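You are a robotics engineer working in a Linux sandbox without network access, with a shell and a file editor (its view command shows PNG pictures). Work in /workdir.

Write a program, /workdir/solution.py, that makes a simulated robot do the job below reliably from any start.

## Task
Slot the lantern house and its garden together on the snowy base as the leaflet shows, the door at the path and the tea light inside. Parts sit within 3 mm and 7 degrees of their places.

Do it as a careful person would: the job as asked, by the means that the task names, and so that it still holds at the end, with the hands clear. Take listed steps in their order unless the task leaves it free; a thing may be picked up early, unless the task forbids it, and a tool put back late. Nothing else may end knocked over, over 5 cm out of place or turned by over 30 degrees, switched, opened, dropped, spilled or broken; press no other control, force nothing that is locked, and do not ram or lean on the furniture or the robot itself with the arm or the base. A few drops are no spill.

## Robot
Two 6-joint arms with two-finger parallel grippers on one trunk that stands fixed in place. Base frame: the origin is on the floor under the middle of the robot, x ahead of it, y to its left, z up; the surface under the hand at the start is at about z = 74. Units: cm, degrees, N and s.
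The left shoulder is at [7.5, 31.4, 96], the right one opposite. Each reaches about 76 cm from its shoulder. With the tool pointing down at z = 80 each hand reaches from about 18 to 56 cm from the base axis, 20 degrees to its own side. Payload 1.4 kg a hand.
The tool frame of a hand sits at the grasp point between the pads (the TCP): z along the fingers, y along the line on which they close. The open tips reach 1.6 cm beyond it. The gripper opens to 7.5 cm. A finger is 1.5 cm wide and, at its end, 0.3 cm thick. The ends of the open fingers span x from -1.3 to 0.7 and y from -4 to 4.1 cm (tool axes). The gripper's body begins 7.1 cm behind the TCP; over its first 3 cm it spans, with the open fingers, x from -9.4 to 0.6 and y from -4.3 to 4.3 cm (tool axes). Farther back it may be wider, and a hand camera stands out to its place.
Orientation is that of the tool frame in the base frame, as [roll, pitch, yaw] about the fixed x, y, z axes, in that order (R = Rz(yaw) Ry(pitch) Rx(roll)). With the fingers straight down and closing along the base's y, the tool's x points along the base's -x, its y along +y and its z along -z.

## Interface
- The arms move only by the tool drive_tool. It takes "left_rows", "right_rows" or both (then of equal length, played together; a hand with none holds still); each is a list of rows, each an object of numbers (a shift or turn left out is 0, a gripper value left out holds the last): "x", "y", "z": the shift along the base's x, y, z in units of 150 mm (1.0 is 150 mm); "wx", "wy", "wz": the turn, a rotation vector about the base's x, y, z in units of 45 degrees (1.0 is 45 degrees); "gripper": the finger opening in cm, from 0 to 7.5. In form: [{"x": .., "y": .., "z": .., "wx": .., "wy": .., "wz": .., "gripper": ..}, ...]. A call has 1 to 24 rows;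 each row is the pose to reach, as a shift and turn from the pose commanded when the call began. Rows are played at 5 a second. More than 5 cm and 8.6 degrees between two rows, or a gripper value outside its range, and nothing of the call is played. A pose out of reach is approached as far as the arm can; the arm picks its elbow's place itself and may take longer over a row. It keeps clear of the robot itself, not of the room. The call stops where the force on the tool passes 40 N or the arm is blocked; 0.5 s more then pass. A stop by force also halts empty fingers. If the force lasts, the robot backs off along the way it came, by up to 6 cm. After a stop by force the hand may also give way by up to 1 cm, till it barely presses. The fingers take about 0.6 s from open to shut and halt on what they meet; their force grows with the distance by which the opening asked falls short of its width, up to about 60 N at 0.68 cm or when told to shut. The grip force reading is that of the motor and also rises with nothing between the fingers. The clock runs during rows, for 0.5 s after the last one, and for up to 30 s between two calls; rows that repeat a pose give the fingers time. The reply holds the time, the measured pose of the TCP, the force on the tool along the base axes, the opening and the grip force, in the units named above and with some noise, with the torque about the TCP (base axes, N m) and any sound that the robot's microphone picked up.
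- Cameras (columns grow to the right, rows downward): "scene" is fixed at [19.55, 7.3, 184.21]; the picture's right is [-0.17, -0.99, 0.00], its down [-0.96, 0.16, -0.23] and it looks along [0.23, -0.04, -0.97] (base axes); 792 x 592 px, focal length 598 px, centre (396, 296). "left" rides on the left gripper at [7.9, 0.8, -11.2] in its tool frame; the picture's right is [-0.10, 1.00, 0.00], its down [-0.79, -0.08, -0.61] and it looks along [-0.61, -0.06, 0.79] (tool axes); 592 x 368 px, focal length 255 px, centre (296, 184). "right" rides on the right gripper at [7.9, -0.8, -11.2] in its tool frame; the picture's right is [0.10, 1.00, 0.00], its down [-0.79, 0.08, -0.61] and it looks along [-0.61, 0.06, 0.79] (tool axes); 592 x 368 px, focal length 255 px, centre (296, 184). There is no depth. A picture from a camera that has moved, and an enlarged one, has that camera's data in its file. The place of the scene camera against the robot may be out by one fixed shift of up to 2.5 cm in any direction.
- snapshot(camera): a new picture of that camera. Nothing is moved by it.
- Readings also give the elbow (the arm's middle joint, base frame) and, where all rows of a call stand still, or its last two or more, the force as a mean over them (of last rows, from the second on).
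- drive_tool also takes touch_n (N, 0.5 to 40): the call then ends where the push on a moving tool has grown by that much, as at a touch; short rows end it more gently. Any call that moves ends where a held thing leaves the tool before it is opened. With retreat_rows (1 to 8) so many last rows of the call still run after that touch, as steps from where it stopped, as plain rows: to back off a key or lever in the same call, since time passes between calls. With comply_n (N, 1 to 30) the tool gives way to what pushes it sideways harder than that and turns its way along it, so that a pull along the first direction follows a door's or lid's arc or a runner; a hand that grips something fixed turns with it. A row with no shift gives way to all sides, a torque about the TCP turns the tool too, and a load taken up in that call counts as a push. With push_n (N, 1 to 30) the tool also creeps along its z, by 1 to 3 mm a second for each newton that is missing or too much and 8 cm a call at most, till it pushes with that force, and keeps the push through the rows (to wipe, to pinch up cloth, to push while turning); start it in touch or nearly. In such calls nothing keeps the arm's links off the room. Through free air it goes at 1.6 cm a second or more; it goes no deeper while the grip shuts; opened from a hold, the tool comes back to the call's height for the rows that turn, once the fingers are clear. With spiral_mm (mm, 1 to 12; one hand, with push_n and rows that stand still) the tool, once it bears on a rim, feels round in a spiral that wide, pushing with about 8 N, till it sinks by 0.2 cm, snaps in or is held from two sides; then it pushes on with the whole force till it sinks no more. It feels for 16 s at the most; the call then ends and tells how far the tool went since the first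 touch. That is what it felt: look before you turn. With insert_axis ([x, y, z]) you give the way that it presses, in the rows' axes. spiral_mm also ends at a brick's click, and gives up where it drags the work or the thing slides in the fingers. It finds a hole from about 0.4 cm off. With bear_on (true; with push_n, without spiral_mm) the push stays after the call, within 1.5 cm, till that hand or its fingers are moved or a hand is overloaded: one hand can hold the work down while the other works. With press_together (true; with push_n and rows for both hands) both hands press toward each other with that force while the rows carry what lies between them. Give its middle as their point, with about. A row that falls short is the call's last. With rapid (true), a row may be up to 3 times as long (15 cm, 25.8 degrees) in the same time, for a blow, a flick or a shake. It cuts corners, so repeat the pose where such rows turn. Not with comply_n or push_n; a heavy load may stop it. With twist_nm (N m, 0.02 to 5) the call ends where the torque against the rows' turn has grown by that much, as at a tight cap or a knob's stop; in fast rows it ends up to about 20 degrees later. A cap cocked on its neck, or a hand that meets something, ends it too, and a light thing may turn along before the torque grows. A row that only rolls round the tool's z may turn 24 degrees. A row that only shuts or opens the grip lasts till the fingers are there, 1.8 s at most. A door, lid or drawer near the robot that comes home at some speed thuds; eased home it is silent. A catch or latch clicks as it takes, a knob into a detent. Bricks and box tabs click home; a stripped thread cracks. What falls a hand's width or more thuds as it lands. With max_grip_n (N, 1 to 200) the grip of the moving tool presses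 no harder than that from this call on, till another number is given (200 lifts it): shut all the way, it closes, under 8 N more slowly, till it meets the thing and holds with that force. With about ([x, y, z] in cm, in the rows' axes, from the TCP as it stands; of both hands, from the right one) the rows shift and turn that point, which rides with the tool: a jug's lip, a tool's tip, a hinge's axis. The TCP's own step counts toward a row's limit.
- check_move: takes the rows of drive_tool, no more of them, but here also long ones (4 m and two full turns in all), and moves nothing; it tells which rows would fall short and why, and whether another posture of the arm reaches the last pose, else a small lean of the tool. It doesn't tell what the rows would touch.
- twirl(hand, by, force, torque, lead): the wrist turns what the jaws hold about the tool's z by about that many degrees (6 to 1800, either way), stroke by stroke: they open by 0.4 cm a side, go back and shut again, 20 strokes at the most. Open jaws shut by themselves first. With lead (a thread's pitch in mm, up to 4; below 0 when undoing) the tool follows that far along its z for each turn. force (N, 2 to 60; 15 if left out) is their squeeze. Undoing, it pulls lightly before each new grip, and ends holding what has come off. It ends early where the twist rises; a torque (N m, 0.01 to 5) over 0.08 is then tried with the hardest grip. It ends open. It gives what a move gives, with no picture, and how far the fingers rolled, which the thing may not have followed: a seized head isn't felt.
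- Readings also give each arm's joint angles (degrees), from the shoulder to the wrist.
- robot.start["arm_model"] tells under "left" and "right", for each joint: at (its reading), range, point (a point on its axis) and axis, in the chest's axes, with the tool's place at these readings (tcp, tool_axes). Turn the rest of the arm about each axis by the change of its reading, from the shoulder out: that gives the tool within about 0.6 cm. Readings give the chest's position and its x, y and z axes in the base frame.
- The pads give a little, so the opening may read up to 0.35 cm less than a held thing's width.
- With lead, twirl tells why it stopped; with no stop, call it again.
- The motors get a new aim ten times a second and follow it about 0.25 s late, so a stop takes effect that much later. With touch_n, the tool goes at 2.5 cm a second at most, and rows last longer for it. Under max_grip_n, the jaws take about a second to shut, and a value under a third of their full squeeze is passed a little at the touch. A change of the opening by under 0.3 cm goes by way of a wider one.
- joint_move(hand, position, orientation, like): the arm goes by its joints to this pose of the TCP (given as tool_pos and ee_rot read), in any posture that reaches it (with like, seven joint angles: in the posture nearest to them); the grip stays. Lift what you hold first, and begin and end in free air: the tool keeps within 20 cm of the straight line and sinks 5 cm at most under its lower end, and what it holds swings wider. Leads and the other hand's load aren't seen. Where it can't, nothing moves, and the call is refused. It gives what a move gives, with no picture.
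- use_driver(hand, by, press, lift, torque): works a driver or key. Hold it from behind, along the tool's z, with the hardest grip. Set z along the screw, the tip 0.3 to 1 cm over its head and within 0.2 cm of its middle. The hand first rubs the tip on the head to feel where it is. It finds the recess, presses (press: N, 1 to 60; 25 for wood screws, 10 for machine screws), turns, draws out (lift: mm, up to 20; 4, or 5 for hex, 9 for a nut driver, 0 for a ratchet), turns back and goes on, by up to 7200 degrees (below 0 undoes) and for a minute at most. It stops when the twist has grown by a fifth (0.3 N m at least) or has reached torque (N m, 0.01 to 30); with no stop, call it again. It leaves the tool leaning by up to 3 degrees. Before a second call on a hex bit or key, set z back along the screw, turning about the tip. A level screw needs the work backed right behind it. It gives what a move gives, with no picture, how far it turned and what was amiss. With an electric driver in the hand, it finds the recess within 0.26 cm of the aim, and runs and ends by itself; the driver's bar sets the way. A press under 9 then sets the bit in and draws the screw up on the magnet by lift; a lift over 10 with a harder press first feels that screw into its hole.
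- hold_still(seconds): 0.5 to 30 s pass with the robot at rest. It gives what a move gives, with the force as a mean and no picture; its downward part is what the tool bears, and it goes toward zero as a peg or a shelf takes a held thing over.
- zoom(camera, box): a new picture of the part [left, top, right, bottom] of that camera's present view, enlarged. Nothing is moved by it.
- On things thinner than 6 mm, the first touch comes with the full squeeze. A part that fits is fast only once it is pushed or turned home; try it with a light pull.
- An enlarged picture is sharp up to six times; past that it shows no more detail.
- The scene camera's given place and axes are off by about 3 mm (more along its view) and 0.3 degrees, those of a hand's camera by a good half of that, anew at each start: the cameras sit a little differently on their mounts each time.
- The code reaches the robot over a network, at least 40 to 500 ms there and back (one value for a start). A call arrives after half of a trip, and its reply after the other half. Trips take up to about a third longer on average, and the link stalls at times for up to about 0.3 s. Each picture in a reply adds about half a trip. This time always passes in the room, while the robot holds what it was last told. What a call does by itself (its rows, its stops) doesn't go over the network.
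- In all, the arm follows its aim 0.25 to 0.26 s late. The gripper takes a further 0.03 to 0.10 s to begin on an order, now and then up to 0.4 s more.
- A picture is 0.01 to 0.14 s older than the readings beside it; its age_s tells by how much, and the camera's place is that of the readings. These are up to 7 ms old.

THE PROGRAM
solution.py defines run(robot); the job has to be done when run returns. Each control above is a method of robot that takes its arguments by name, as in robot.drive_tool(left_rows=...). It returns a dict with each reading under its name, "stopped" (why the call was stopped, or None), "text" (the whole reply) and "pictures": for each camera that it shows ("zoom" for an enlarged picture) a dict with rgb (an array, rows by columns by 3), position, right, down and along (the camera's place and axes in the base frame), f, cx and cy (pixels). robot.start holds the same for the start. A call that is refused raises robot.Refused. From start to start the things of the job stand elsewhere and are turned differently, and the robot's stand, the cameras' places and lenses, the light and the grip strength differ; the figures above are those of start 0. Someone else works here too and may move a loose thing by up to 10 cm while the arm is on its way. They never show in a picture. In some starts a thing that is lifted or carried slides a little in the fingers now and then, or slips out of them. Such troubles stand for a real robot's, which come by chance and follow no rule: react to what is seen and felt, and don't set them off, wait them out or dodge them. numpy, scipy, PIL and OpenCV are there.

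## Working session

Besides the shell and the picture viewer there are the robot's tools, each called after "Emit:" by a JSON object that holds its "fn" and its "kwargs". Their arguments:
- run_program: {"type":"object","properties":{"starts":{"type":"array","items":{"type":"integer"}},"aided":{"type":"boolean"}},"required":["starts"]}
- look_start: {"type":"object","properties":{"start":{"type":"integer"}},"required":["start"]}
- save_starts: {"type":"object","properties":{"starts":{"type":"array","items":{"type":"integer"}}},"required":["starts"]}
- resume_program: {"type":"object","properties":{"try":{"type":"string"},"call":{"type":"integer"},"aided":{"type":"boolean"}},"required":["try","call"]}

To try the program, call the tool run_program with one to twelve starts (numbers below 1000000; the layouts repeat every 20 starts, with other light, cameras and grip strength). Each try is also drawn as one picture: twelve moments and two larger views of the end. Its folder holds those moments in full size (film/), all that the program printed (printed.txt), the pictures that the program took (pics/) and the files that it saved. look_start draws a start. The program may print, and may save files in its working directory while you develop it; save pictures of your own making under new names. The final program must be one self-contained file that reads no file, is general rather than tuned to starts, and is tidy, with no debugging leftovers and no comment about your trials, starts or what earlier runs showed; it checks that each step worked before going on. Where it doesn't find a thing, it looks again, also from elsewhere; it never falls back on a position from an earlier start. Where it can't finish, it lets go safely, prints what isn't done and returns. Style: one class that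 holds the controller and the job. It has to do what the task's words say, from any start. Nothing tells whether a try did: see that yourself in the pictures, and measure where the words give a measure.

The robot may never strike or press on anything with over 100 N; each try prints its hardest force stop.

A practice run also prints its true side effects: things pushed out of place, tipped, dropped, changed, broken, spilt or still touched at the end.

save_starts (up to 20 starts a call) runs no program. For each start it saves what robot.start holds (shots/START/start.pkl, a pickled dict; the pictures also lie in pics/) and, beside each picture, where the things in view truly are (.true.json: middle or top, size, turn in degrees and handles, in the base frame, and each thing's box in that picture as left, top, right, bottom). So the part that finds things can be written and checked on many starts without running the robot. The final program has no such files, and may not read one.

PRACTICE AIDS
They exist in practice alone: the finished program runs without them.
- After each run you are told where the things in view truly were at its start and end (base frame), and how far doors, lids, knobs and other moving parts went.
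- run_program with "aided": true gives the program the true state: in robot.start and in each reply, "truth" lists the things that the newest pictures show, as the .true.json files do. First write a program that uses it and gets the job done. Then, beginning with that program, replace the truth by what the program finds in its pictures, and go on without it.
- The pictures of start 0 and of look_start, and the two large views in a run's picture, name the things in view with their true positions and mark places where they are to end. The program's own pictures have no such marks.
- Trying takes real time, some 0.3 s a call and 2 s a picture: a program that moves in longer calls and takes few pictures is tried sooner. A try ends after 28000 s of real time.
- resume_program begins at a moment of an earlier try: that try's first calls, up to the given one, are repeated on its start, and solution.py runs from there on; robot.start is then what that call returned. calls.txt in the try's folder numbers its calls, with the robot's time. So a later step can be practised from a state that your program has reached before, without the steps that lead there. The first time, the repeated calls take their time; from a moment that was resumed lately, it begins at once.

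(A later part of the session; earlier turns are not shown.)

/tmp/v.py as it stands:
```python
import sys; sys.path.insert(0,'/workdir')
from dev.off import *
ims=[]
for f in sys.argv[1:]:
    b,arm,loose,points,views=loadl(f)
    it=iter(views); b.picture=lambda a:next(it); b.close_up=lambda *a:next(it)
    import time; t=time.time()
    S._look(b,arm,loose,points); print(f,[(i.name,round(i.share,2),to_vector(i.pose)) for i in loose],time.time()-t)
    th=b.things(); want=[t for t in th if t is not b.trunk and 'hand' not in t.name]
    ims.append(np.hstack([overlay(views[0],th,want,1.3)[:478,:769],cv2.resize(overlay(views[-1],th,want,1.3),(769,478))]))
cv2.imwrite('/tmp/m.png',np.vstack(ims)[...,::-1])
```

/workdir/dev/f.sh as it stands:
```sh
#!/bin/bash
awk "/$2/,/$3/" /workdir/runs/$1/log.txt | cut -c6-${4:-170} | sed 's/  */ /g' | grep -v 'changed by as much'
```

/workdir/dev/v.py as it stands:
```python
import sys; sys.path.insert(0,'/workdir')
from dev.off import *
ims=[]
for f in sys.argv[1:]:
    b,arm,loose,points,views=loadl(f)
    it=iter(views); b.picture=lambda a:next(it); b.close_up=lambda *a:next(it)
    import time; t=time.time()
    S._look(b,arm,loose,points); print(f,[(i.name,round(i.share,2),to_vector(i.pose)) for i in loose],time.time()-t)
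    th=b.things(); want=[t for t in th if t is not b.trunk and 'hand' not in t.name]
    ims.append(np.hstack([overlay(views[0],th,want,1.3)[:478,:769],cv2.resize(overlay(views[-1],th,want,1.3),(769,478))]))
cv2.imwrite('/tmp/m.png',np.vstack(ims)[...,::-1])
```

```bash
cd /workdir && export OMP_NUM_THREADS=1; bash dev/f.sh 027_start109 "c513 STEP" "c586 NOTE" 140 | tail -52; python3 dev/v.py runs/027_start109/l537.pk runs/027_start109/l$(grep -E "c5[67][0-9] +look left" runs/027_start109/log.txt | tail -1 | grep -oE "c[0-9]+" | head -1 | cut -c2-).pk runs/027_start109/l$(grep -E "c5[67][0-9] +look right" runs/027_start109/log.txt | tail -1 | grep -oE "c[0-9]+" | head -1| cut -c2-).pk 2>&1 | tail -3 | cut -c1-200
```

```text
c539 base 0.93/50 [-0.01 0.02 0. -0. -0. -0.15] err [0.07 0.03 0.05] yaw -60.2/-60.5 tilt 0.0/0
c541 look left True [ 0.02 -0.03 0.07 -0.09 -0.05 -0.03] board 0.85/863
c541 roof 0.68/168 [ 1.29 0.22 0.33 25.6 -2.77 -1.49] err [ 0.97 -0.49 -1.01] yaw -61.7/-60.5 tilt 25.8/26
c545 look right True [-0.07 0.01 -0.06 -0.02 -0.29 0.17] board 0.84/298
c545 base 0.92/53 [ 0.03 -0.04 0. 0. 0. 0.06] err [ 0.05 -0.02 0.05] yaw -60.1/-60.5 tilt 0.0/0
c545 STEP chimney roof left 1.1 [ 0.18 0. 3.38 0. -30.58 0. ] w 2.6
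c549 look left True [ 0.22 -0.08 -0.02 0.15 -0.1 0.02] board 0.98/850
c549 base 1.00/47 [-0.1 0.01 0. 0. -0. 0.33] err [0. 0.07 0.05] yaw -59.8/-60.5 tilt 0.0/0
c549 roof 0.74/192 [-0.25 -0.33 0.18 0.45 1.03 1.36] err [ 0.51 -0.55 -1.01] yaw -60.0/-60.5 tilt 26.1/26
c549 chimney 0.90/93 [-0.11 -0.09 -0.1 -0.19 -0.12 -0.07] err [ 0.02 0.08 -0.05] yaw -61.8/-61.5 tilt 25.5/25
c554 look left True [ 0.12 -0.01 0.02 -0.03 -0.09 0. ] board 0.92/713
c554 base 1.00/73 [ 0.06 0.05 0. 0. 0. -0.55] err [0.07 0.05 0.05] yaw -60.3/-60.5 tilt 0.0/0
c554 roof 0.63/314 [ 0.37 0.04 0.06 3.1 0.38 -0.31] err [ 0.78 -0.88 -0.91] yaw -60.1/-60.5 tilt 29.2/29
c556 look right True [ 0.02 -0.03 -0.03 0.13 0.08 0.15] board 0.90/917
c556 chimney 0.79/216 [-0.02 -0. 0.03 -0.07 -0.56 0.01] err [-0.04 0.02 -0.08] yaw -60.3/-60.5 tilt 26.4/26
c556 hover [ 0.5 0.63 -0.64 2.4 -0.93 -1.66]
c559 look left True [ 0.09 0.07 -0.06 -0.01 -0.02 -0.01] board 0.92/713
c559 base 1.00/78 [-0.01 -0.01 0. 0. -0. 0.1 ] err [0.06 0.05 0.05] yaw -60.2/-60.5 tilt 0.0/0
c559 roof 0.53/271 [-0.05 -0.04 0.08 1.45 -2.24 -0.25] err [ 0.87 -0.61 -0.81] yaw -61.4/-60.5 tilt 30.8/33
c561 look right True [-0.02 0.03 -0.05 0.03 0.04 0.02] board 0.89/848
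c561 chimney 0.80/227 [ 0.03 -0.01 -0.02 -0.04 0.09 0. ] err [ 0.01 0.03 -0.04] yaw -60.1/-59.5 tilt 28.7/29
c561 hover [-0.18 0.27 0.33 1.57 2.45 -1.07]
c564 look left True [ 0.06 -0.03 0.05 0.13 -0.05 0. ] board 0.92/734
c564 base 1.00/80 [ 0. 0.01 0. 0. -0. 0.03] err [0.06 0.05 0.05] yaw -60.2/-60.5 tilt 0.0/0
c564 roof 0.66/341 [-0.05 0.02 0.14 4.11 2.18 0.04] err [ 0.78 -0.8 -0.81] yaw -60.2/-60.5 tilt 34.7/35
c566 look right True [-0.02 -0.01 -0.01 -0.04 0.03 -0.01] board 0.91/893
c566 chimney 0.78/228 [-0.04 0. 0.04 0. 0.21 -0.01] err [ 0.06 0.01 -0.05] yaw -61.1/-61.5 tilt 30.5/31
c566 hover [ 0.23 0.57 -0.04 3.75 -1.91 -2.34]
c569 look left True [ 0.08 0.06 -0.01 0.07 -0.07 0.02] board 0.92/817
c569 base 1.00/108 [-0.02 -0.01 0. -0. -0. 0.17] err [0.04 0.06 0.05] yaw -60.0/-60.5 tilt 0.0/0
c569 roof 0.56/301 [-0.07 0. -0.01 -0.42 -2.09 -0.93] err [ 0.82 -0.52 -0.71] yaw -62.2/-60.5 tilt 34.5/37
c571 look right True [ 0.01 0.04 0.01 -0. -0.01 -0.01] board 0.90/883
c571 chimney 0.85/230 [ 0.06 -0.01 -0.01 0.04 -0.35 0.01] err [ 0.04 0.06 -0. ] yaw -60.8/-60.5 tilt 35.1/35
c571 hover [-0.2 -0.1 0.26 -0.95 1.42 -0.21]
c574 look left True [-0.04 -0.1 -0.06 0.15 -0.27 0.04] board 0.93/808
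c574 base 1.00/109 [-0.02 0.02 0. 0. -0. -0.03] err [0.05 0.08 0.05] yaw -60.1/-60.5 tilt 0.0/0
c574 roof 0.66/336 [-0.17 -0.01 0.14 2.93 1.47 1.2 ] err [ 0.69 -0.46 -0.71] yaw -60.3/-60.5 tilt 37.3/38
c576 look right True [-0.01 0.04 -0.02 -0. 0.02 0.01] board 0.90/890
c576 chimney 0.85/234 [-0.01 0.01 0. -0.01 0.33 0.03] err [-0.03 0.04 -0.01] yaw -61.9/-61.5 tilt 34.4/35
c576 hover [-0.02 0.33 -0.02 3.09 -1.07 -0.51]
c579 ! heard: thud, thud
c579 feel left 0.03 F [-0.3, -0.2, 0.9]
c580 feel left 0.12 F [-0.8, 0.6, 0.7]
c584 look left True [ 0.17 -0.01 -0.03 0.1 0.11 0.16] board 0.93/708
c584 base 0.95/133 [ 0.03 -0.02 0. -0. -0. 0.1 ] err [0.04 0.05 0.05] yaw -60.0/-60.5 tilt 0.0/0
c584 roof 0.12/339 [ 0.2 0.14 -0.04 1.59 0.55 -0.82] err [18.61 7.79 80.39] yaw -60.7/-170.5 tilt 38.8/90
c584 chimney 0.03/197 [ 0.31 0.1 -0.14 1.45 0.84 -1.04] err [ 4.56 -2.88 8.07] yaw -60.6/-138.5 tilt 38.7/180
c586 look right True [ 0.03 0.03 0.02 -0.12 0. -0.08] board 0.96/368
c586 chimney 0.13/125 [ 0.17 -0.06 0.1 1.89 0.05 -1.26] err [ 4.51 -3.11 8.07] yaw -61.6/-138.5 tilt 40.6/180
c586 released roof [ 1.33 -0.19 0.75 38.79 -1.61 -0.17] 0.07/506 not seated
c586 released chimney [ 0.24 0.03 0.02 1.74 0.32 -1.49] 0.13/125 not seated
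c586 NOTE the roof was not found; looking round
runs/027_start109/l537.pk [('base', np.float64(0.04), array([ -5.73,   2.07,   2.2 ,   0.  ,  -0.  , -60.03])), ('roof', np.float64(0.2), array([ 0.06,  2.53,  4.61, -0.01, -0.13,  0.49])), ('chimney'
runs/027_start109/l574.pk [('base', np.float64(1.0), array([ -5.74,   2.14,   2.2 ,  -0.  ,  -0.  , -60.07])), ('roof', np.float64(0.67), array([ 1.16,  2.16,  5.31, 37.26, -2.32,  0.44]))] 0.61697387
runs/027_start109/l576.pk [('chimney', np.float64(0.83), array([   1.92,   -0.  ,    4.41,   -0.03, -149.86,   -0.08]))] 0.16946792602539062
```

View /tmp/m.png

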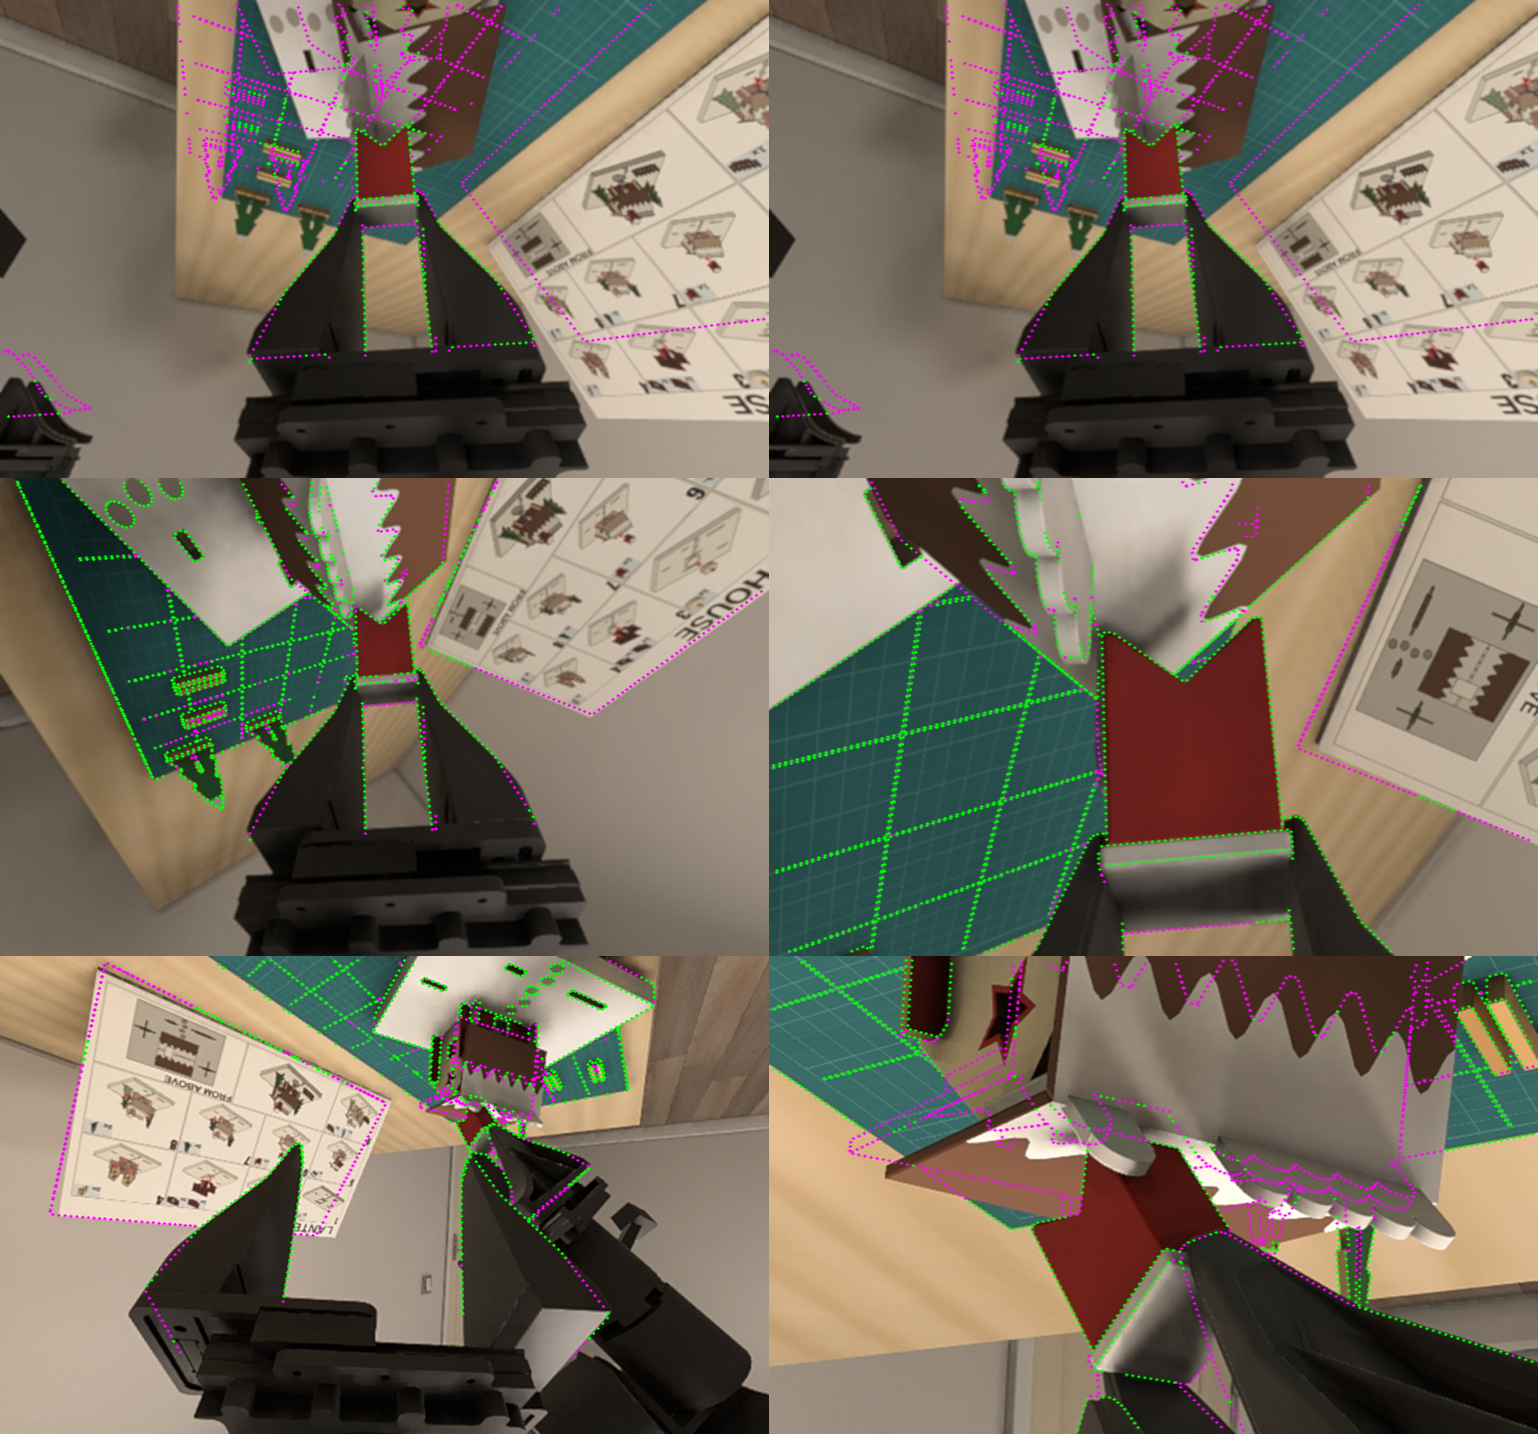

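```bash
cd /workdir; ls; ls runs | tail -20; wc -l src/*.py; cat dev/make.sh
```

```text
dev
mont.py
pics
runs
shots
show_truth.py
solution.py
src
src_old
src_v1
src_v2
src_v3
src_v4
src_v5
src_v6
start0
025_start78
025_start79
026_start74
026_start77
026_start80
026_start81
026_start84
026_start89
027_start100
027_start101
027_start104
027_start109
027_start112
027_start113
027_start114
027_start115
027_start116
027_start117
027_start118
027_start119
   166 src/a_geometry.py
   276 src/b_models.py
   507 src/c_vision.py
   177 src/d_job.py
   512 src/e_control.py
   466 src/f_handling.py
    11 src/g_run.py
  2115 total
#!/bin/bash
cd /workdir; cat src/[a-g]_*.py dev/hooks.py $1 > solution.py; python3 -m pyflakes solution.py 2>/dev/null | head; python3 -c "import ast;ast.parse(open('solution.py').read())"
```

```bash
cd /workdir; cat src/e_control.py
```

```text
# ------------------------------------------------------------------------------- the controller

# What is unknown of each arm: its joints' zeros, their passing play, and the pose of its shoulder.
JOINT_ZEROS, JOINT_PLAY = [1.5, 1.0, 1.5, 3.5, 2.0, 2.0], [0.12, 0.12, 0.18, 0.25, 0.25, 0.15]
SHOULDER_POSE, STAND_POSE, JITTER = [1.2, 0.4, 0.6, 0.4, 0.9, 0.1], [20, 20, 10], np.repeat([0.03, 0.08], 3)
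# Hand poses in the robot's frame, for the left side: x, y, z, heading, tilt.
PARK, AGAINST_WALL = (23, 47, 100, 0, 5), (30, 47, 102, 0, 30)
OUTLOOKS = [(26, 22, 100, -25, 0), (42, 20, 100, -10, 10), (30, 20, 99, -70, 0), (36, 12, 98, 45, 10)]
WATCH_POSTS = np.array([(x, y, 98) for x in (22, 30, 38, 46) for y in (2, 14, 26, 38, 50)])
LEAFLET_PLACE = shift(22.5, 0, TABLE_Z)
MEETING_PLACE = (26, -8, 89), (40, 8, 97)
GRIP_FORCE, FULL_FORCE, TOUCH, LET_GO, WIDE = 35, 200, 7, 1.1, 2.2
NO_WAY, PATIENCE = 1e3, 18
FUMBLES = [(0, 0), (0, 0), (0, 0.12), (0, -0.12), (0.12, 0), (-0.12, 0)]


def cheapest(costs, count):
    """The indices of up to so many of the least costs that are possible at all."""
    return np.argsort(costs)[:min((costs < NO_WAY).sum(), count)]


def cheaper(way, other):
    return other if other.cost < way.cost else way


def lowest(bodies):
    """The height of the lowest point of the bodies, each a shape with a series of poses."""
    return np.min([apply(poses, model.corners)[..., 2].min(1) for model, poses in bodies], 0)


class Builder:
    """Holds the robot, what is known of the things around it, and the job."""

    def __init__(self, robot):
        self.robot, self.reply = robot, robot.start
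        self.errors = np.r_[-ARM_REACH, np.zeros(38)]
        self.doubt = np.diag(np.square(STAND_POSE + 2 * (JOINT_ZEROS + JOINT_PLAY + SHOULDER_POSE)))
        self.board, self.trunk = thing('board', board_shape()), thing('trunk', trunk_shape())
        self.leaflet = thing('leaflet', leaflet_shape(), LEAFLET_PLACE)
        self.parts = {item.name: item for item in make_parts()}
        self.base, self.base_placed, self.glances = self.parts['base'], False, []
        self.arms = [self.make_arm(hand, 3 + 18 * i) for i, hand in enumerate(SIDE)]
        self.frames = {**self.parts, 'board': self.board}
        self.update_arms()

    def make_arm(self, hand, first):
        tool = thing(hand + ' hand', hand_shape())
        mount = inv(self.reading(hand)) @ camera_pose(self.reply['pictures'][hand])
        return Record(hand=hand, first=first, tool=tool, mount=mount, camera=thing('camera', None, mount, tool),
                      fingers=[thing('finger', finger_shape(side), parent=tool) for side in (1, -1)],
                      command=self.reading(hand), read=self.reading(hand), skew=np.eye(4), gap=0.0, parked=False,
                      load=None, width=0.0, origin=None, close_ups=[])

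    # ---- where the hands truly are

    def reading(self, hand):
        pose = shift(*self.reply[hand + '_tool_pos'])
        pose[:3, :3] = Rotation.from_euler('xyz', self.reply[hand + '_ee_rot'], degrees=True).as_matrix()
        return pose

    @staticmethod
    def arm_errors(arm, errors):
        """The true place of the arm's foot, and what is to be added to its joint readings."""
        own = errors[..., arm.first:arm.first + 18]
        shoulder = shift(SHOULDER_X, SIDE[arm.hand] * SHOULDER_Y, SHOULDER_Z)
        stand = planar(errors[..., 0], errors[..., 1], -BOARD_OVER_FLOOR, errors[..., 2])
        return stand @ shoulder @ from_vector(own[..., 12:]) @ inv(shoulder), own[..., :6] + own[..., 6:12]

    def true_pose(self, arm, joints, errors=None):
        foot, offsets = self.arm_errors(arm, self.errors if errors is None else errors)
        return foot @ forward(arm.hand, joints + offsets)

    def joints_for(self, arm, poses):
        foot, offsets = self.arm_errors(arm, self.errors)
        return inverse(arm.hand, inv(foot) @ poses, JOINT_LOW[2] + 1 + offsets[2]) - offsets

    def within_limits(self, arm, poses):
        return self.joints_for(arm, poses).clip(JOINT_LOW + 1, JOINT_HIGH - 1)

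    def aim(self, arm):
        return self.true_pose(arm, inverse(arm.hand, arm.command))

    def update_arms(self):
        self.trunk.pose = planar(*self.errors[:2], -BOARD_OVER_FLOOR, self.errors[2])
        for arm in self.arms:
            arm.gap = self.reply[arm.hand + '_finger_gap']
            arm.tool.pose = self.true_pose(arm, inverse(arm.hand, arm.read))
            for finger, side in zip(arm.fingers, (1, -1)):
                finger.pose = shift(y=side * arm.gap / 2)

    def sensitivity(self, arm):
        """The predicted pose of the hand and its derivative by the errors."""
        steps = np.vstack([np.zeros(39), np.eye(39) * 0.01])
        poses = self.true_pose(arm, inverse(arm.hand, arm.read), self.errors + steps)
        return poses[0], to_vector(inv(poses[0]) @ poses[1:]).T / 0.01

    def hand_doubt(self, arm):
        slope = self.sensitivity(arm)[1]
        return slope @ self.doubt @ slope.T + np.diag(JITTER ** 2)

    def learn(self, arm, covariance):
        """Corrects the arm's errors by the pose in which the hand has just been seen (a Kalman step)."""
        before = self.errors
        for _ in range(4):
            (predicted, slope), expected = self.sensitivity(arm), self.hand_doubt(arm)
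            miss = to_vector(inv(predicted) @ arm.tool.pose) + slope @ (self.errors - before)
            gain = self.doubt @ slope.T @ np.linalg.inv(expected)
            self.errors = before + gain @ miss
        self.doubt = self.doubt - gain @ (expected - covariance) @ gain.T

    def forget_play(self, arm, distance):
        play, keep = np.arange(arm.first + 6, arm.first + 12), np.ones(39)
        keep[play] = np.exp(-0.1 - distance / 12)
        self.errors, self.doubt = self.errors * keep, self.doubt * np.outer(keep, keep)
        self.doubt[play, play] += (1 - keep[play] ** 2) * np.square(JOINT_PLAY)

    # ---- moving

    def call(self, arm, rows, **options):
        self.reply = self.robot.drive_tool(**{arm.hand + '_rows': rows}, **options)
        for each in self.arms:
            each.read = self.reading(each.hand) @ each.skew
        self.update_arms()
        return self.reply['stopped']

    def command_after(self, arm, goal, stopped):
        """The pose from which the next call's rows will count."""
        reached = self.reading(arm.hand)
        if "row's line" in stopped:
            line = between(arm.command, goal, np.linspace(0, 1, 400))
            return line[apart(line, reached)[0].argmin()]
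        return reached if stopped or 'out of reach' in self.reply['text'] else goal

    def play(self, arm, joints, **options):
        """Drives through these joint angles, at least one row each. Returns why it stopped, if it did."""
        commands = rows_through(arm.hand, np.vstack([inverse(arm.hand, arm.command), joints]))
        self.forget_play(arm, apart(arm.command, commands[-1])[0])
        arm.parked, arm.close_ups = False, []
        for chunk in np.array_split(commands, (len(commands) + 23) // 24):
            steps = np.c_[(chunk - arm.command)[:, :3, 3] / 15, to_vector(chunk @ inv(arm.command))[:, 3:] / 45]
            stopped = self.call(arm, [dict(zip(('x', 'y', 'z', 'wx', 'wy', 'wz'), row)) for row in steps.tolist()], **options)
            arm.command = self.command_after(arm, chunk[-1], stopped or '')
            if arm.load and (arm.gap < 0.08 or 'left the tool' in (stopped or '')):
                item, arm.load = arm.load, None
                lose(item)
                raise InterruptedError(f'the {item.name} slipped out of the fingers')
            if stopped:
                return stopped
        return None

    def move(self, arm, goal, step=1.0, **options):
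        """Goes straight to a true pose, by that many cm a row."""
        start = self.aim(arm)
        return self.play(arm, self.within_limits(arm, between(start, goal, row_shares(start, goal, step, 3 * step))), **options)

    def swing(self, arm, joints):
        """Goes in the joints to these angles; it starts and ends gently, as the links would swing on."""
        start = inverse(arm.hand, arm.command)
        rows = np.arange(len(rows_through(arm.hand, [start, joints])) + 3)
        way = np.cumsum(np.minimum(np.minimum(rows + 1, rows[::-1] + 0.5), 3))
        stopped = self.play(arm, start + np.outer(way / way[-1], joints - start))
        if stopped and apart(arm.read, forward(arm.hand, joints))[0] > 2.5:
            raise InterruptedError(f'the {arm.hand} arm was stopped on its way')

    def set_fingers(self, arm, opening, force=GRIP_FORCE):
        return self.call(arm, [{'gripper': float(min(opening, 7.5))}], max_grip_n=force)

    def other(self, arm):
        return self.arms[arm is self.arms[0]]

    def holder(self, item):
        return next((arm for arm in self.arms if arm.load is item), None)

    def found(self):
        return [item for item in self.parts.values() if present(item)]

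    def landmarks(self):
        return self.found() + [self.board]

    def things(self):
        hands = [piece for arm in self.arms for piece in [arm.tool] + arm.fingers]
        return hands + self.landmarks() + [self.leaflet, self.trunk]

    def obstacles(self, arm):
        return [item for item in self.things() if not rides_on(item, arm.tool)]

    @staticmethod
    def room(bodies, others):
        """The least gap between the bodies and the others or the table."""
        gaps = [clearance(model, poses, other.shape, world(other)) for model, poses in bodies for other in others]
        return np.min(gaps + [lowest(bodies) - TABLE_Z], 0)

    @staticmethod
    def hand_bodies(arm, poses, gap):
        return [(arm.tool.shape, poses)] + [(finger.shape, poses @ shift(y=side * gap / 2))
                                            for finger, side in zip(arm.fingers, (1, -1))]

    def moving_bodies(self, arm, poses):
        load = [(arm.load.shape, poses @ arm.load.pose)] if arm.load else []
        return self.hand_bodies(arm, poses, arm.gap) + load

    def travel(self, arm, goal, alone=True):
        """Takes the hand over everything in the way to a true pose, or as near to it as the arm reaches."""
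        if alone:
            self.park(self.other(arm))
        ends = np.array([self.aim(arm), self.true_pose(arm, self.within_limits(arm, goal))])
        heights = lowest(self.moving_bodies(arm, ends))
        near = norm(ends[0, :2, 3] - ends[1, :2, 3]) < 7 and apart(*ends)[1] < 20
        best = (-np.inf, None)
        for ahead, level in product((0, 9), (0, 10.5, 14.5, 18, 22)[0 if near else 1:]):
            over = self.within_limits(arm, raised(ends, np.maximum(level - heights, 0)))
            bypass = self.within_limits(arm, shift(ahead) @ self.true_pose(arm, over.mean(0)))
            corners = np.array([inverse(arm.hand, arm.command), over[0], bypass if ahead else over[0], over[1],
                                self.within_limits(arm, goal)])
            poses = self.true_pose(arm, np.vstack([np.linspace(a, b, count) for a, b, count
                                                   in zip(corners, corners[1:], (8, 20 if ahead else 1, 30, 8))]))
            gaps = self.room(self.moving_bodies(arm, poses), self.obstacles(arm))
            need = np.min([gap + 0.15 * apart(end, poses)[0] for gap, end in zip(gaps[[0, -1]], ends)], 0)
            best = max(best, ((gaps - np.minimum(need, 1.8)).min(), corners), key=lambda trial: trial[0])
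            if best[0] > -0.3:
                break
        if best[0] < -1.5:
            raise InterruptedError(f'the {arm.hand} hand has no free way')
        for before, corner in zip(best[1], best[1][1:]):
            if abs(corner - before).max() > 0.3:
                self.swing(arm, corner)

    @staticmethod
    def own_side(arm, place):
        """Joint angles for a place of the left hand, or for its mirror image."""
        x, y, z, heading, tilt = place
        return inverse(arm.hand, hand_pose(x, SIDE[arm.hand] * y, z, SIDE[arm.hand] * heading, tilt))

    def park(self, arm):
        if not arm.parked:
            self.travel(arm, self.true_pose(arm, self.own_side(arm, PARK)), alone=False)
            arm.parked = True

    # ---- looking

    def close_up(self, arm, view, points):
        box = zoom_box(view, points)
        return make_view(self.robot.zoom(camera=arm.hand, box=box)['pictures']['zoom'], arm.camera)

    def picture(self, arm):
        picture = self.robot.snapshot(camera=arm.hand)['pictures'][arm.hand]
        arm.read = camera_pose(picture) @ inv(arm.mount)
        arm.skew = inv(self.reading(arm.hand)) @ arm.read
        self.update_arms()
        return make_view(picture, arm.camera)

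    def fit_camera(self, arm):
        """Finds how the camera sits on the hand, from the outline of the fingers."""
        self.set_fingers(arm, 7.5)
        wide = self.picture(arm)
        views = [wide, self.close_up(arm, wide, apply(arm.tool.pose, [(0, -5, 1.6), (0, 5, 1.6)]))]
        things, free = [arm.tool] + arm.fingers, freedom(arm.camera, [0.25] * 3 + [0.2] * 3)
        search(wide, things, arm.fingers, free, 1000)
        refine(views, things, arm.fingers, [free], (8, 4, 3))

    def loose_things(self):
        return [item for item in self.found() if not item.parent and not in_rack(item)]

    def freedom_of(self, item, factor=1):
        """The ways in which the fingers, a slot or the ground leave the item free."""
        holder = self.holder(item)
        if holder:
            by_edges = item.flat and holder.width > PLY
            spread = [0.1, 0.1, 0.1, 1.5, 1.5, 1.5] if by_edges else [0.1, 0, 0.1, 0.15, 1.5, 0.15]
            return freedom(item, factor * np.array(spread), holder.tool.pose @ shift(z=1.2))
        if item is self.base:
            return upright_freedom(item, 0.2 * factor, 0, 0, 0.7 * factor)
        if item.flat and item.parent or in_rack(item):
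            return freedom(item, factor * np.array([0.06, 0, 0.12 if item.parent else 0, 1.0, 0.8, 0.5]))
        return upright_freedom(item, 0.2 * factor, 0 if item.parent else 0.1 * factor, 1.5 * factor, 2.0 * factor)

    def agreement(self, arm):
        """The share of the edges that agreed in the last fit, and their amount."""
        agreed, amount = np.sum([(item.share * item.amount, item.amount)
                                 for item in self.landmarks() if item is not arm.load], 0)
        return max(agreed / amount, self.board.share - 0.08) if agreed > 25 else 0, amount

    def register(self, arm, view, loose):
        """Fits the hand and the loose things to a wide view. Returns the hand's freedom, or None if nothing fits.
        Where there is nothing to see, an arm that is well known goes by its readings."""
        things, wanted, doubt = self.things(), self.landmarks(), self.hand_doubt(arm)
        hand, vagueness = freedom(arm.tool, doubt), np.sqrt(np.trace(doubt[3:, 3:]))
        freedoms = [hand] + [self.freedom_of(item) for item in loose]
        if vagueness > 3:
            fit_board(view, hand)
        start, fits = poses_of(freedoms), []
        for attempt in range(6 if vagueness > 3 else 4):
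            if attempt or vagueness > 0.8:
                spread = np.linalg.inv(np.linalg.inv(doubt * 4 ** attempt) + np.diag(np.repeat([1.5, 2.5], 3) ** -2))
                search(view, things, wanted, freedom(arm.tool, spread), 3000)
            hand.covariance = refine([view], things, wanted, freedoms, (8, 4))[:6, :6]
            share, amount = self.agreement(arm)
            if share > 0.72 or amount < 40 and vagueness < 1.5 and not attempt:
                return hand
            fits.append((share - 0.04 * min(attempt, 2), poses_of(freedoms)))
            restore(start)
        share, poses = max(fits, key=lambda fit: fit[0])
        if share < (0.6 if vagueness > 1.5 else 0.5):
            self.update_arms()
            return None
        restore(poses)
        hand.covariance = refine([view], things, wanted, freedoms, (4,))[:6, :6]
        return hand

    def look(self, arm, loose, points=None):
        """Takes a picture, and a close-up of the points, and fits the hand's pose and the loose things' to them.
        What the other hand holds is fitted to that hand's last close-up as well.
        Returns the wide view, or None if it shows too little that is known."""
        view, other = self.picture(arm), self.other(arm)
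        hand = self.register(arm, view, [item for item in loose if points is None or not item.parent])
        if hand is None:
            return None
        if points is not None:
            things, wanted = self.things(), self.landmarks()
            arm.close_ups, view.enlarged = [self.close_up(arm, view, points)], np.array(zoom_box(view, points))
            views = [each for each in other.close_ups if among(other.load, loose) and not edge_on(each, other.load)]
            views += [view] + arm.close_ups
            hand.covariance = refine(views, things, wanted, [hand] + [self.freedom_of(item) for item in loose])[:6, :6]
            for item in loose:
                if item.share < 0.65 and item.amount > 20:
                    self.look_harder(views, item)
            view.enlarged = None
        self.learn(arm, hand.covariance)
        return view

    def look_harder(self, views, item):
        """Tries whether the item fits better a little way off."""
        best = (evidence(item) + 0.15 * item.amount, item.pose, item.share, item.amount)
        start = item.pose
        for factor in (3, 7):
            item.pose = start
            search(views[-1], self.things(), [item], self.freedom_of(item, factor), 1000)
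            refine(views, self.things(), [item], [self.freedom_of(item, 2)])
            if item.share > (MISFITS if self.holder(item) else FITS):
                best = max(best, (evidence(item), item.pose, item.share, item.amount), key=lambda fit: fit[0])
        _, item.pose, item.share, item.amount = best

    def check(self, arm, loose, points):
        """A close look that must find the first of the loose things in place."""
        if self.look(arm, loose, points) is None:
            raise InterruptedError(f'the {arm.hand} camera did not find its bearings')
        if loose and missing(loose[0]) and not self.holder(loose[0]):
            lose(loose[0])
            raise InterruptedError(f'the {loose[0].name} is not where it was')

    def vantage(self, arm, item, pose):
        """The hand pose from which the camera best sees the face of the item at this pose."""
        points, busy = apply(pose, item.shape.skin[::4]), self.other(arm)
        spots = apply(self.trunk.pose, WATCH_POSTS * (1, SIDE[arm.hand], 1))
        wrist = apply(inv(self.trunk.pose) @ busy.tool.pose, [(0, 0, 0), (-4, 0, -20), (8, 0, -12)])
        aside = SIDE[arm.hand] * (apply(inv(self.trunk.pose), spots)[:, None, 1] - wrist[:, 1])
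        spots = spots[aside.min(1) > min(16, aside.min(1).max() - 1)]
        ways = points.mean(0) - spots
        headings = np.degrees(np.arctan2(ways[:, 1], ways[:, 0]))[:, None] + np.repeat([-30, -15, 0, 15, 30], 5)
        posts = hand_pose(*spots.T[..., None], headings, np.tile([0, 10, 20, 32, 45], 5))
        seen = apply(inv(posts @ arm.camera.pose), points.mean(0)[None])[..., 0, :]
        off_centre = norm((seen[..., :2] / seen[..., 2:] - (0, -0.38)) / (0.8, 0.25), axis=-1)
        costs = self.reach_cost(arm, posts, 0) / 20 + off_centre ** 4 / 20
        screens, best = [each for each in self.obstacles(arm) if each is not item], []
        for post, cost in zip(posts[np.arange(len(posts)), costs.argmin(1)], costs.min(1)):
            view = Record(camera=thing('camera', pose=post @ arm.camera.pose), f=1.0, centre=np.zeros(2), screens=[])
            way = points.mean(0) - view.camera.pose[:3, 3]
            free = cast(view, screens, project(view, points))[0] > apply(inv(view.camera.pose), points)[:, 2] - 0.3
            facing = min(abs(way @ pose[:3, 1]) / norm(way), 0.6) if item.flat or item.twin == 180 else 0.6
            best.append((free.mean() * facing - norm(way) / 300 - cost, post))
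        return max(best, key=lambda trial: trial[0])[1]

    def watch(self, arm, item, pose):
        """Brings this hand to where it sees the item at this pose."""
        self.travel(arm, self.vantage(arm, item, pose), alone=False)
        self.clear_view(arm)

    def clear_view(self, arm):
        if not arm.load and arm.gap < 7:
            self.set_fingers(arm, 7.5)

    def on_table(self, points):
        before_leaflet = apply(inv(self.leaflet.pose), points)
        return inside(points, TABLE) & ((before_leaflet[:, 0] < 0.5) | (abs(before_leaflet[:, 1]) > 21))

    def over_base(self, points):
        return (abs(apply(inv(world(self.base)), points)[..., :2]) < self.base.shape.high[:2]).all(-1) & self.base.known

    def floor(self, points):
        """How low a thing can be at these places, in a slot as well."""
        return np.where(self.over_base(points), BASE_HEIGHT - 0.8, ground(points))

    def on_sight_line(self, view, item, spot, rest):
        """The item in a rest and in all its turns, on the base or the ground, where the camera sees it at the spot."""
        pixel, lain = project(view, spot[None]), resting(item.shape, rest)
        height = apply(lain, [item.shape.centre])[0, 2]
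        floor = BASE_HEIGHT if self.over_base(on_level(view, pixel, BASE_HEIGHT + height))[0] else ground(spot)
        return list(planar(*on_level(view, pixel, floor + height)[0, :2], floor, np.array(item.turns)) @ lain)

    def find_again(self, arm, view, item):
        """Tries whether a lost thing is where it was, in its rack or in its seat."""
        last = item.pose
        seats = [(each.seats[0], self.frames[each.on]) for each in STEPS if each.name == item.name]
        for item.pose, item.parent in [(last, None)] + [(item.rack, None)] * item.flat + seats:
            item.known = True
            if present(item) and inside(project(view, [middle(item)])[0], np.outer((0, 1), view.size), 15):
                if self.look(arm, [item], corners_of(item)) and item.share > FOUND and item.amount > 45:
                    return
        item.pose, item.parent, item.known = last, None, False

    def detect(self, arm, item):
        """Searches the newest glance for a thing whose place is not known: first as it would rest on level ground,
        and then, with the help of the glances before, as it may lean anywhere."""
        view, others, last = self.glances[-1], self.landmarks(), item.pose
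        spots, areas = sightings(view, others, item)
        nearness = 1 / (1 + item.seen * (norm(spots - middle(item), axis=1) / 12) ** 2)
        spots = spots[np.argsort(-areas * nearness)]
        for spot in spots[self.on_table(spots)][:3]:
            views = [view]
            if item is not self.base:
                views.append(frozen(self.close_up(arm, view, spot + 0.8 * max(item.shape.size) * AROUND), view.screens))
            clues = [colour_clue(each, others, item.shape, spot) for each in self.glances[-3:-1] + views[-1:]]
            poses = [pose for rest in item.rests for pose in self.on_sight_line(view, item, spot, rest)]
            sureness = recognise(views, clues[-1:], others, item, poses, 0.2, item.rock)
            if sureness < 0.9 and item is not self.base and (item.seen or len(self.glances) > 4):
                poses = likely_poses(clues, item, spot, self.floor) + [item.pose]
                sureness = max(sureness, recognise(self.glances[-3:-1] + views, clues, others, item, poses, 0.3, 5))
            if sureness > 0.77 - 0.01 * len(self.glances) and not any(doubles(item, other) for other in self.found()):
                item.known = item.seen = True
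                return
        item.pose = last

    def level_base(self):
        self.base.pose = planar(*self.base.pose[:2, 3], BASE_HEIGHT, yaw_of(self.base.pose))

    def review(self, step):
        """Judges whether the part was last seen in its place; if so, it rides on what carries it from now on."""
        item, on = self.parts[step.name], self.frames[step.on]
        pose, centre = inv(world(on)) @ world(item), [item.shape.centre]
        offset = norm(apply(step.seats, centre)[:, 0] - apply(pose, centre), axis=1)
        angle = apart(step.seats, pose)[1] if len(item.turns) > 1 else tilt_of(pose)
        fits = (offset < min(step.tolerance + 0.04 * max(item.placings - 1, 0), 0.42)) & (angle < 6.5)
        item.pose, item.parent = (pose, on) if fits.any() else (world(item), None)
        if missing(item):
            lose(item)

    def take_stock(self, arm, view):
        """Gives up things that are no longer where they were, and searches the view for those that aren't known."""
        for item in self.parts.values():
            walled_in = item.name == 'tea light' and item.parent
            if present(item) and item.share < MISFITS and item.amount > 12 and not (walled_in or self.holder(item)):
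                if self.look(arm, [item], corners_of(item)) and missing(item):
                    lose(item)
        for item in self.parts.values():
            if not item.known:
                if item.seen:
                    self.find_again(arm, view, item)
                if not item.known:
                    self.detect(arm, item)
                if item.known and item is self.base:
                    self.base_placed = False
                elif item.known and self.base.known:
                    self.review(STEP_OF[item.name])
            if item.known and unsure(item) and item.amount > 12:
                compare_twin(self.close_up(arm, view, corners_of(item)), self.things(), item)
            self.level_base()

    def find_leaflet(self, view):
        search(view, self.things(), [self.leaflet], freedom(self.leaflet, [1.5, 4, 0, 0, 0, 7]), 2000)
        refine([view], self.things(), [self.leaflet], [freedom(self.leaflet, [1, 1, 0, 0, 0, 2])])
        if evidence(self.leaflet) < 8 or abs(self.leaflet.pose[0, 3] - LEAFLET_PLACE[0, 3]) > 5:
            self.leaflet.pose = LEAFLET_PLACE

    def outlooks(self):
        """Arms with poses to look from: toward where things were lost, and then over the whole table."""
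        for item in self.parts.values():
            side = np.sign((inv(self.trunk.pose) @ world(item))[1, 3])
            for arm in sorted(self.arms, key=lambda each: -side * SIDE[each.hand]):
                if item.seen and not item.known:
                    self.park(self.other(arm))
                    guess = lying(item, middle(item), RANDOM.uniform(0, 360), RANDOM.choice(item.rests))
                    yield arm, self.vantage(arm, item, guess)
        for place in OUTLOOKS:
            for arm in self.arms:
                aside = RANDOM.uniform(-1, 1, 5) * (3, 5, 1, 12, 4) * self.base_placed
                yield arm, self.true_pose(arm, self.own_side(arm, place + aside))

    def survey(self, least=2):
        """Looks over the table from at least so many places, and on till every part has been found."""
        self.glances = []
        for count, (arm, pose) in enumerate(self.outlooks(), 1):
            self.travel(arm, pose)
            self.clear_view(arm)
            view = self.look(arm, self.loose_things())
            if view is None:
                self.doubt[:3, :3] += np.diag([2.0, 2.0, 3.0]) ** 2
                continue
            if self.leaflet.pose is LEAFLET_PLACE:
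                self.find_leaflet(view)
            self.glances.append(frozen(view, [each for each in self.things() if not among(each, self.landmarks())]))
            self.take_stock(arm, view)
            if count >= least and all(item.known and not unsure(item) for item in self.parts.values()):
                return

    def get_ready(self):
        """Spreads the arms, and finds how the cameras sit."""
        for arm in self.arms:
            self.swing(arm, np.r_[self.own_side(arm, PARK)[0], inverse(arm.hand, arm.command)[1:]])
        for arm in self.arms:
            self.swing(arm, self.own_side(arm, AGAINST_WALL))
            self.fit_camera(arm)
```

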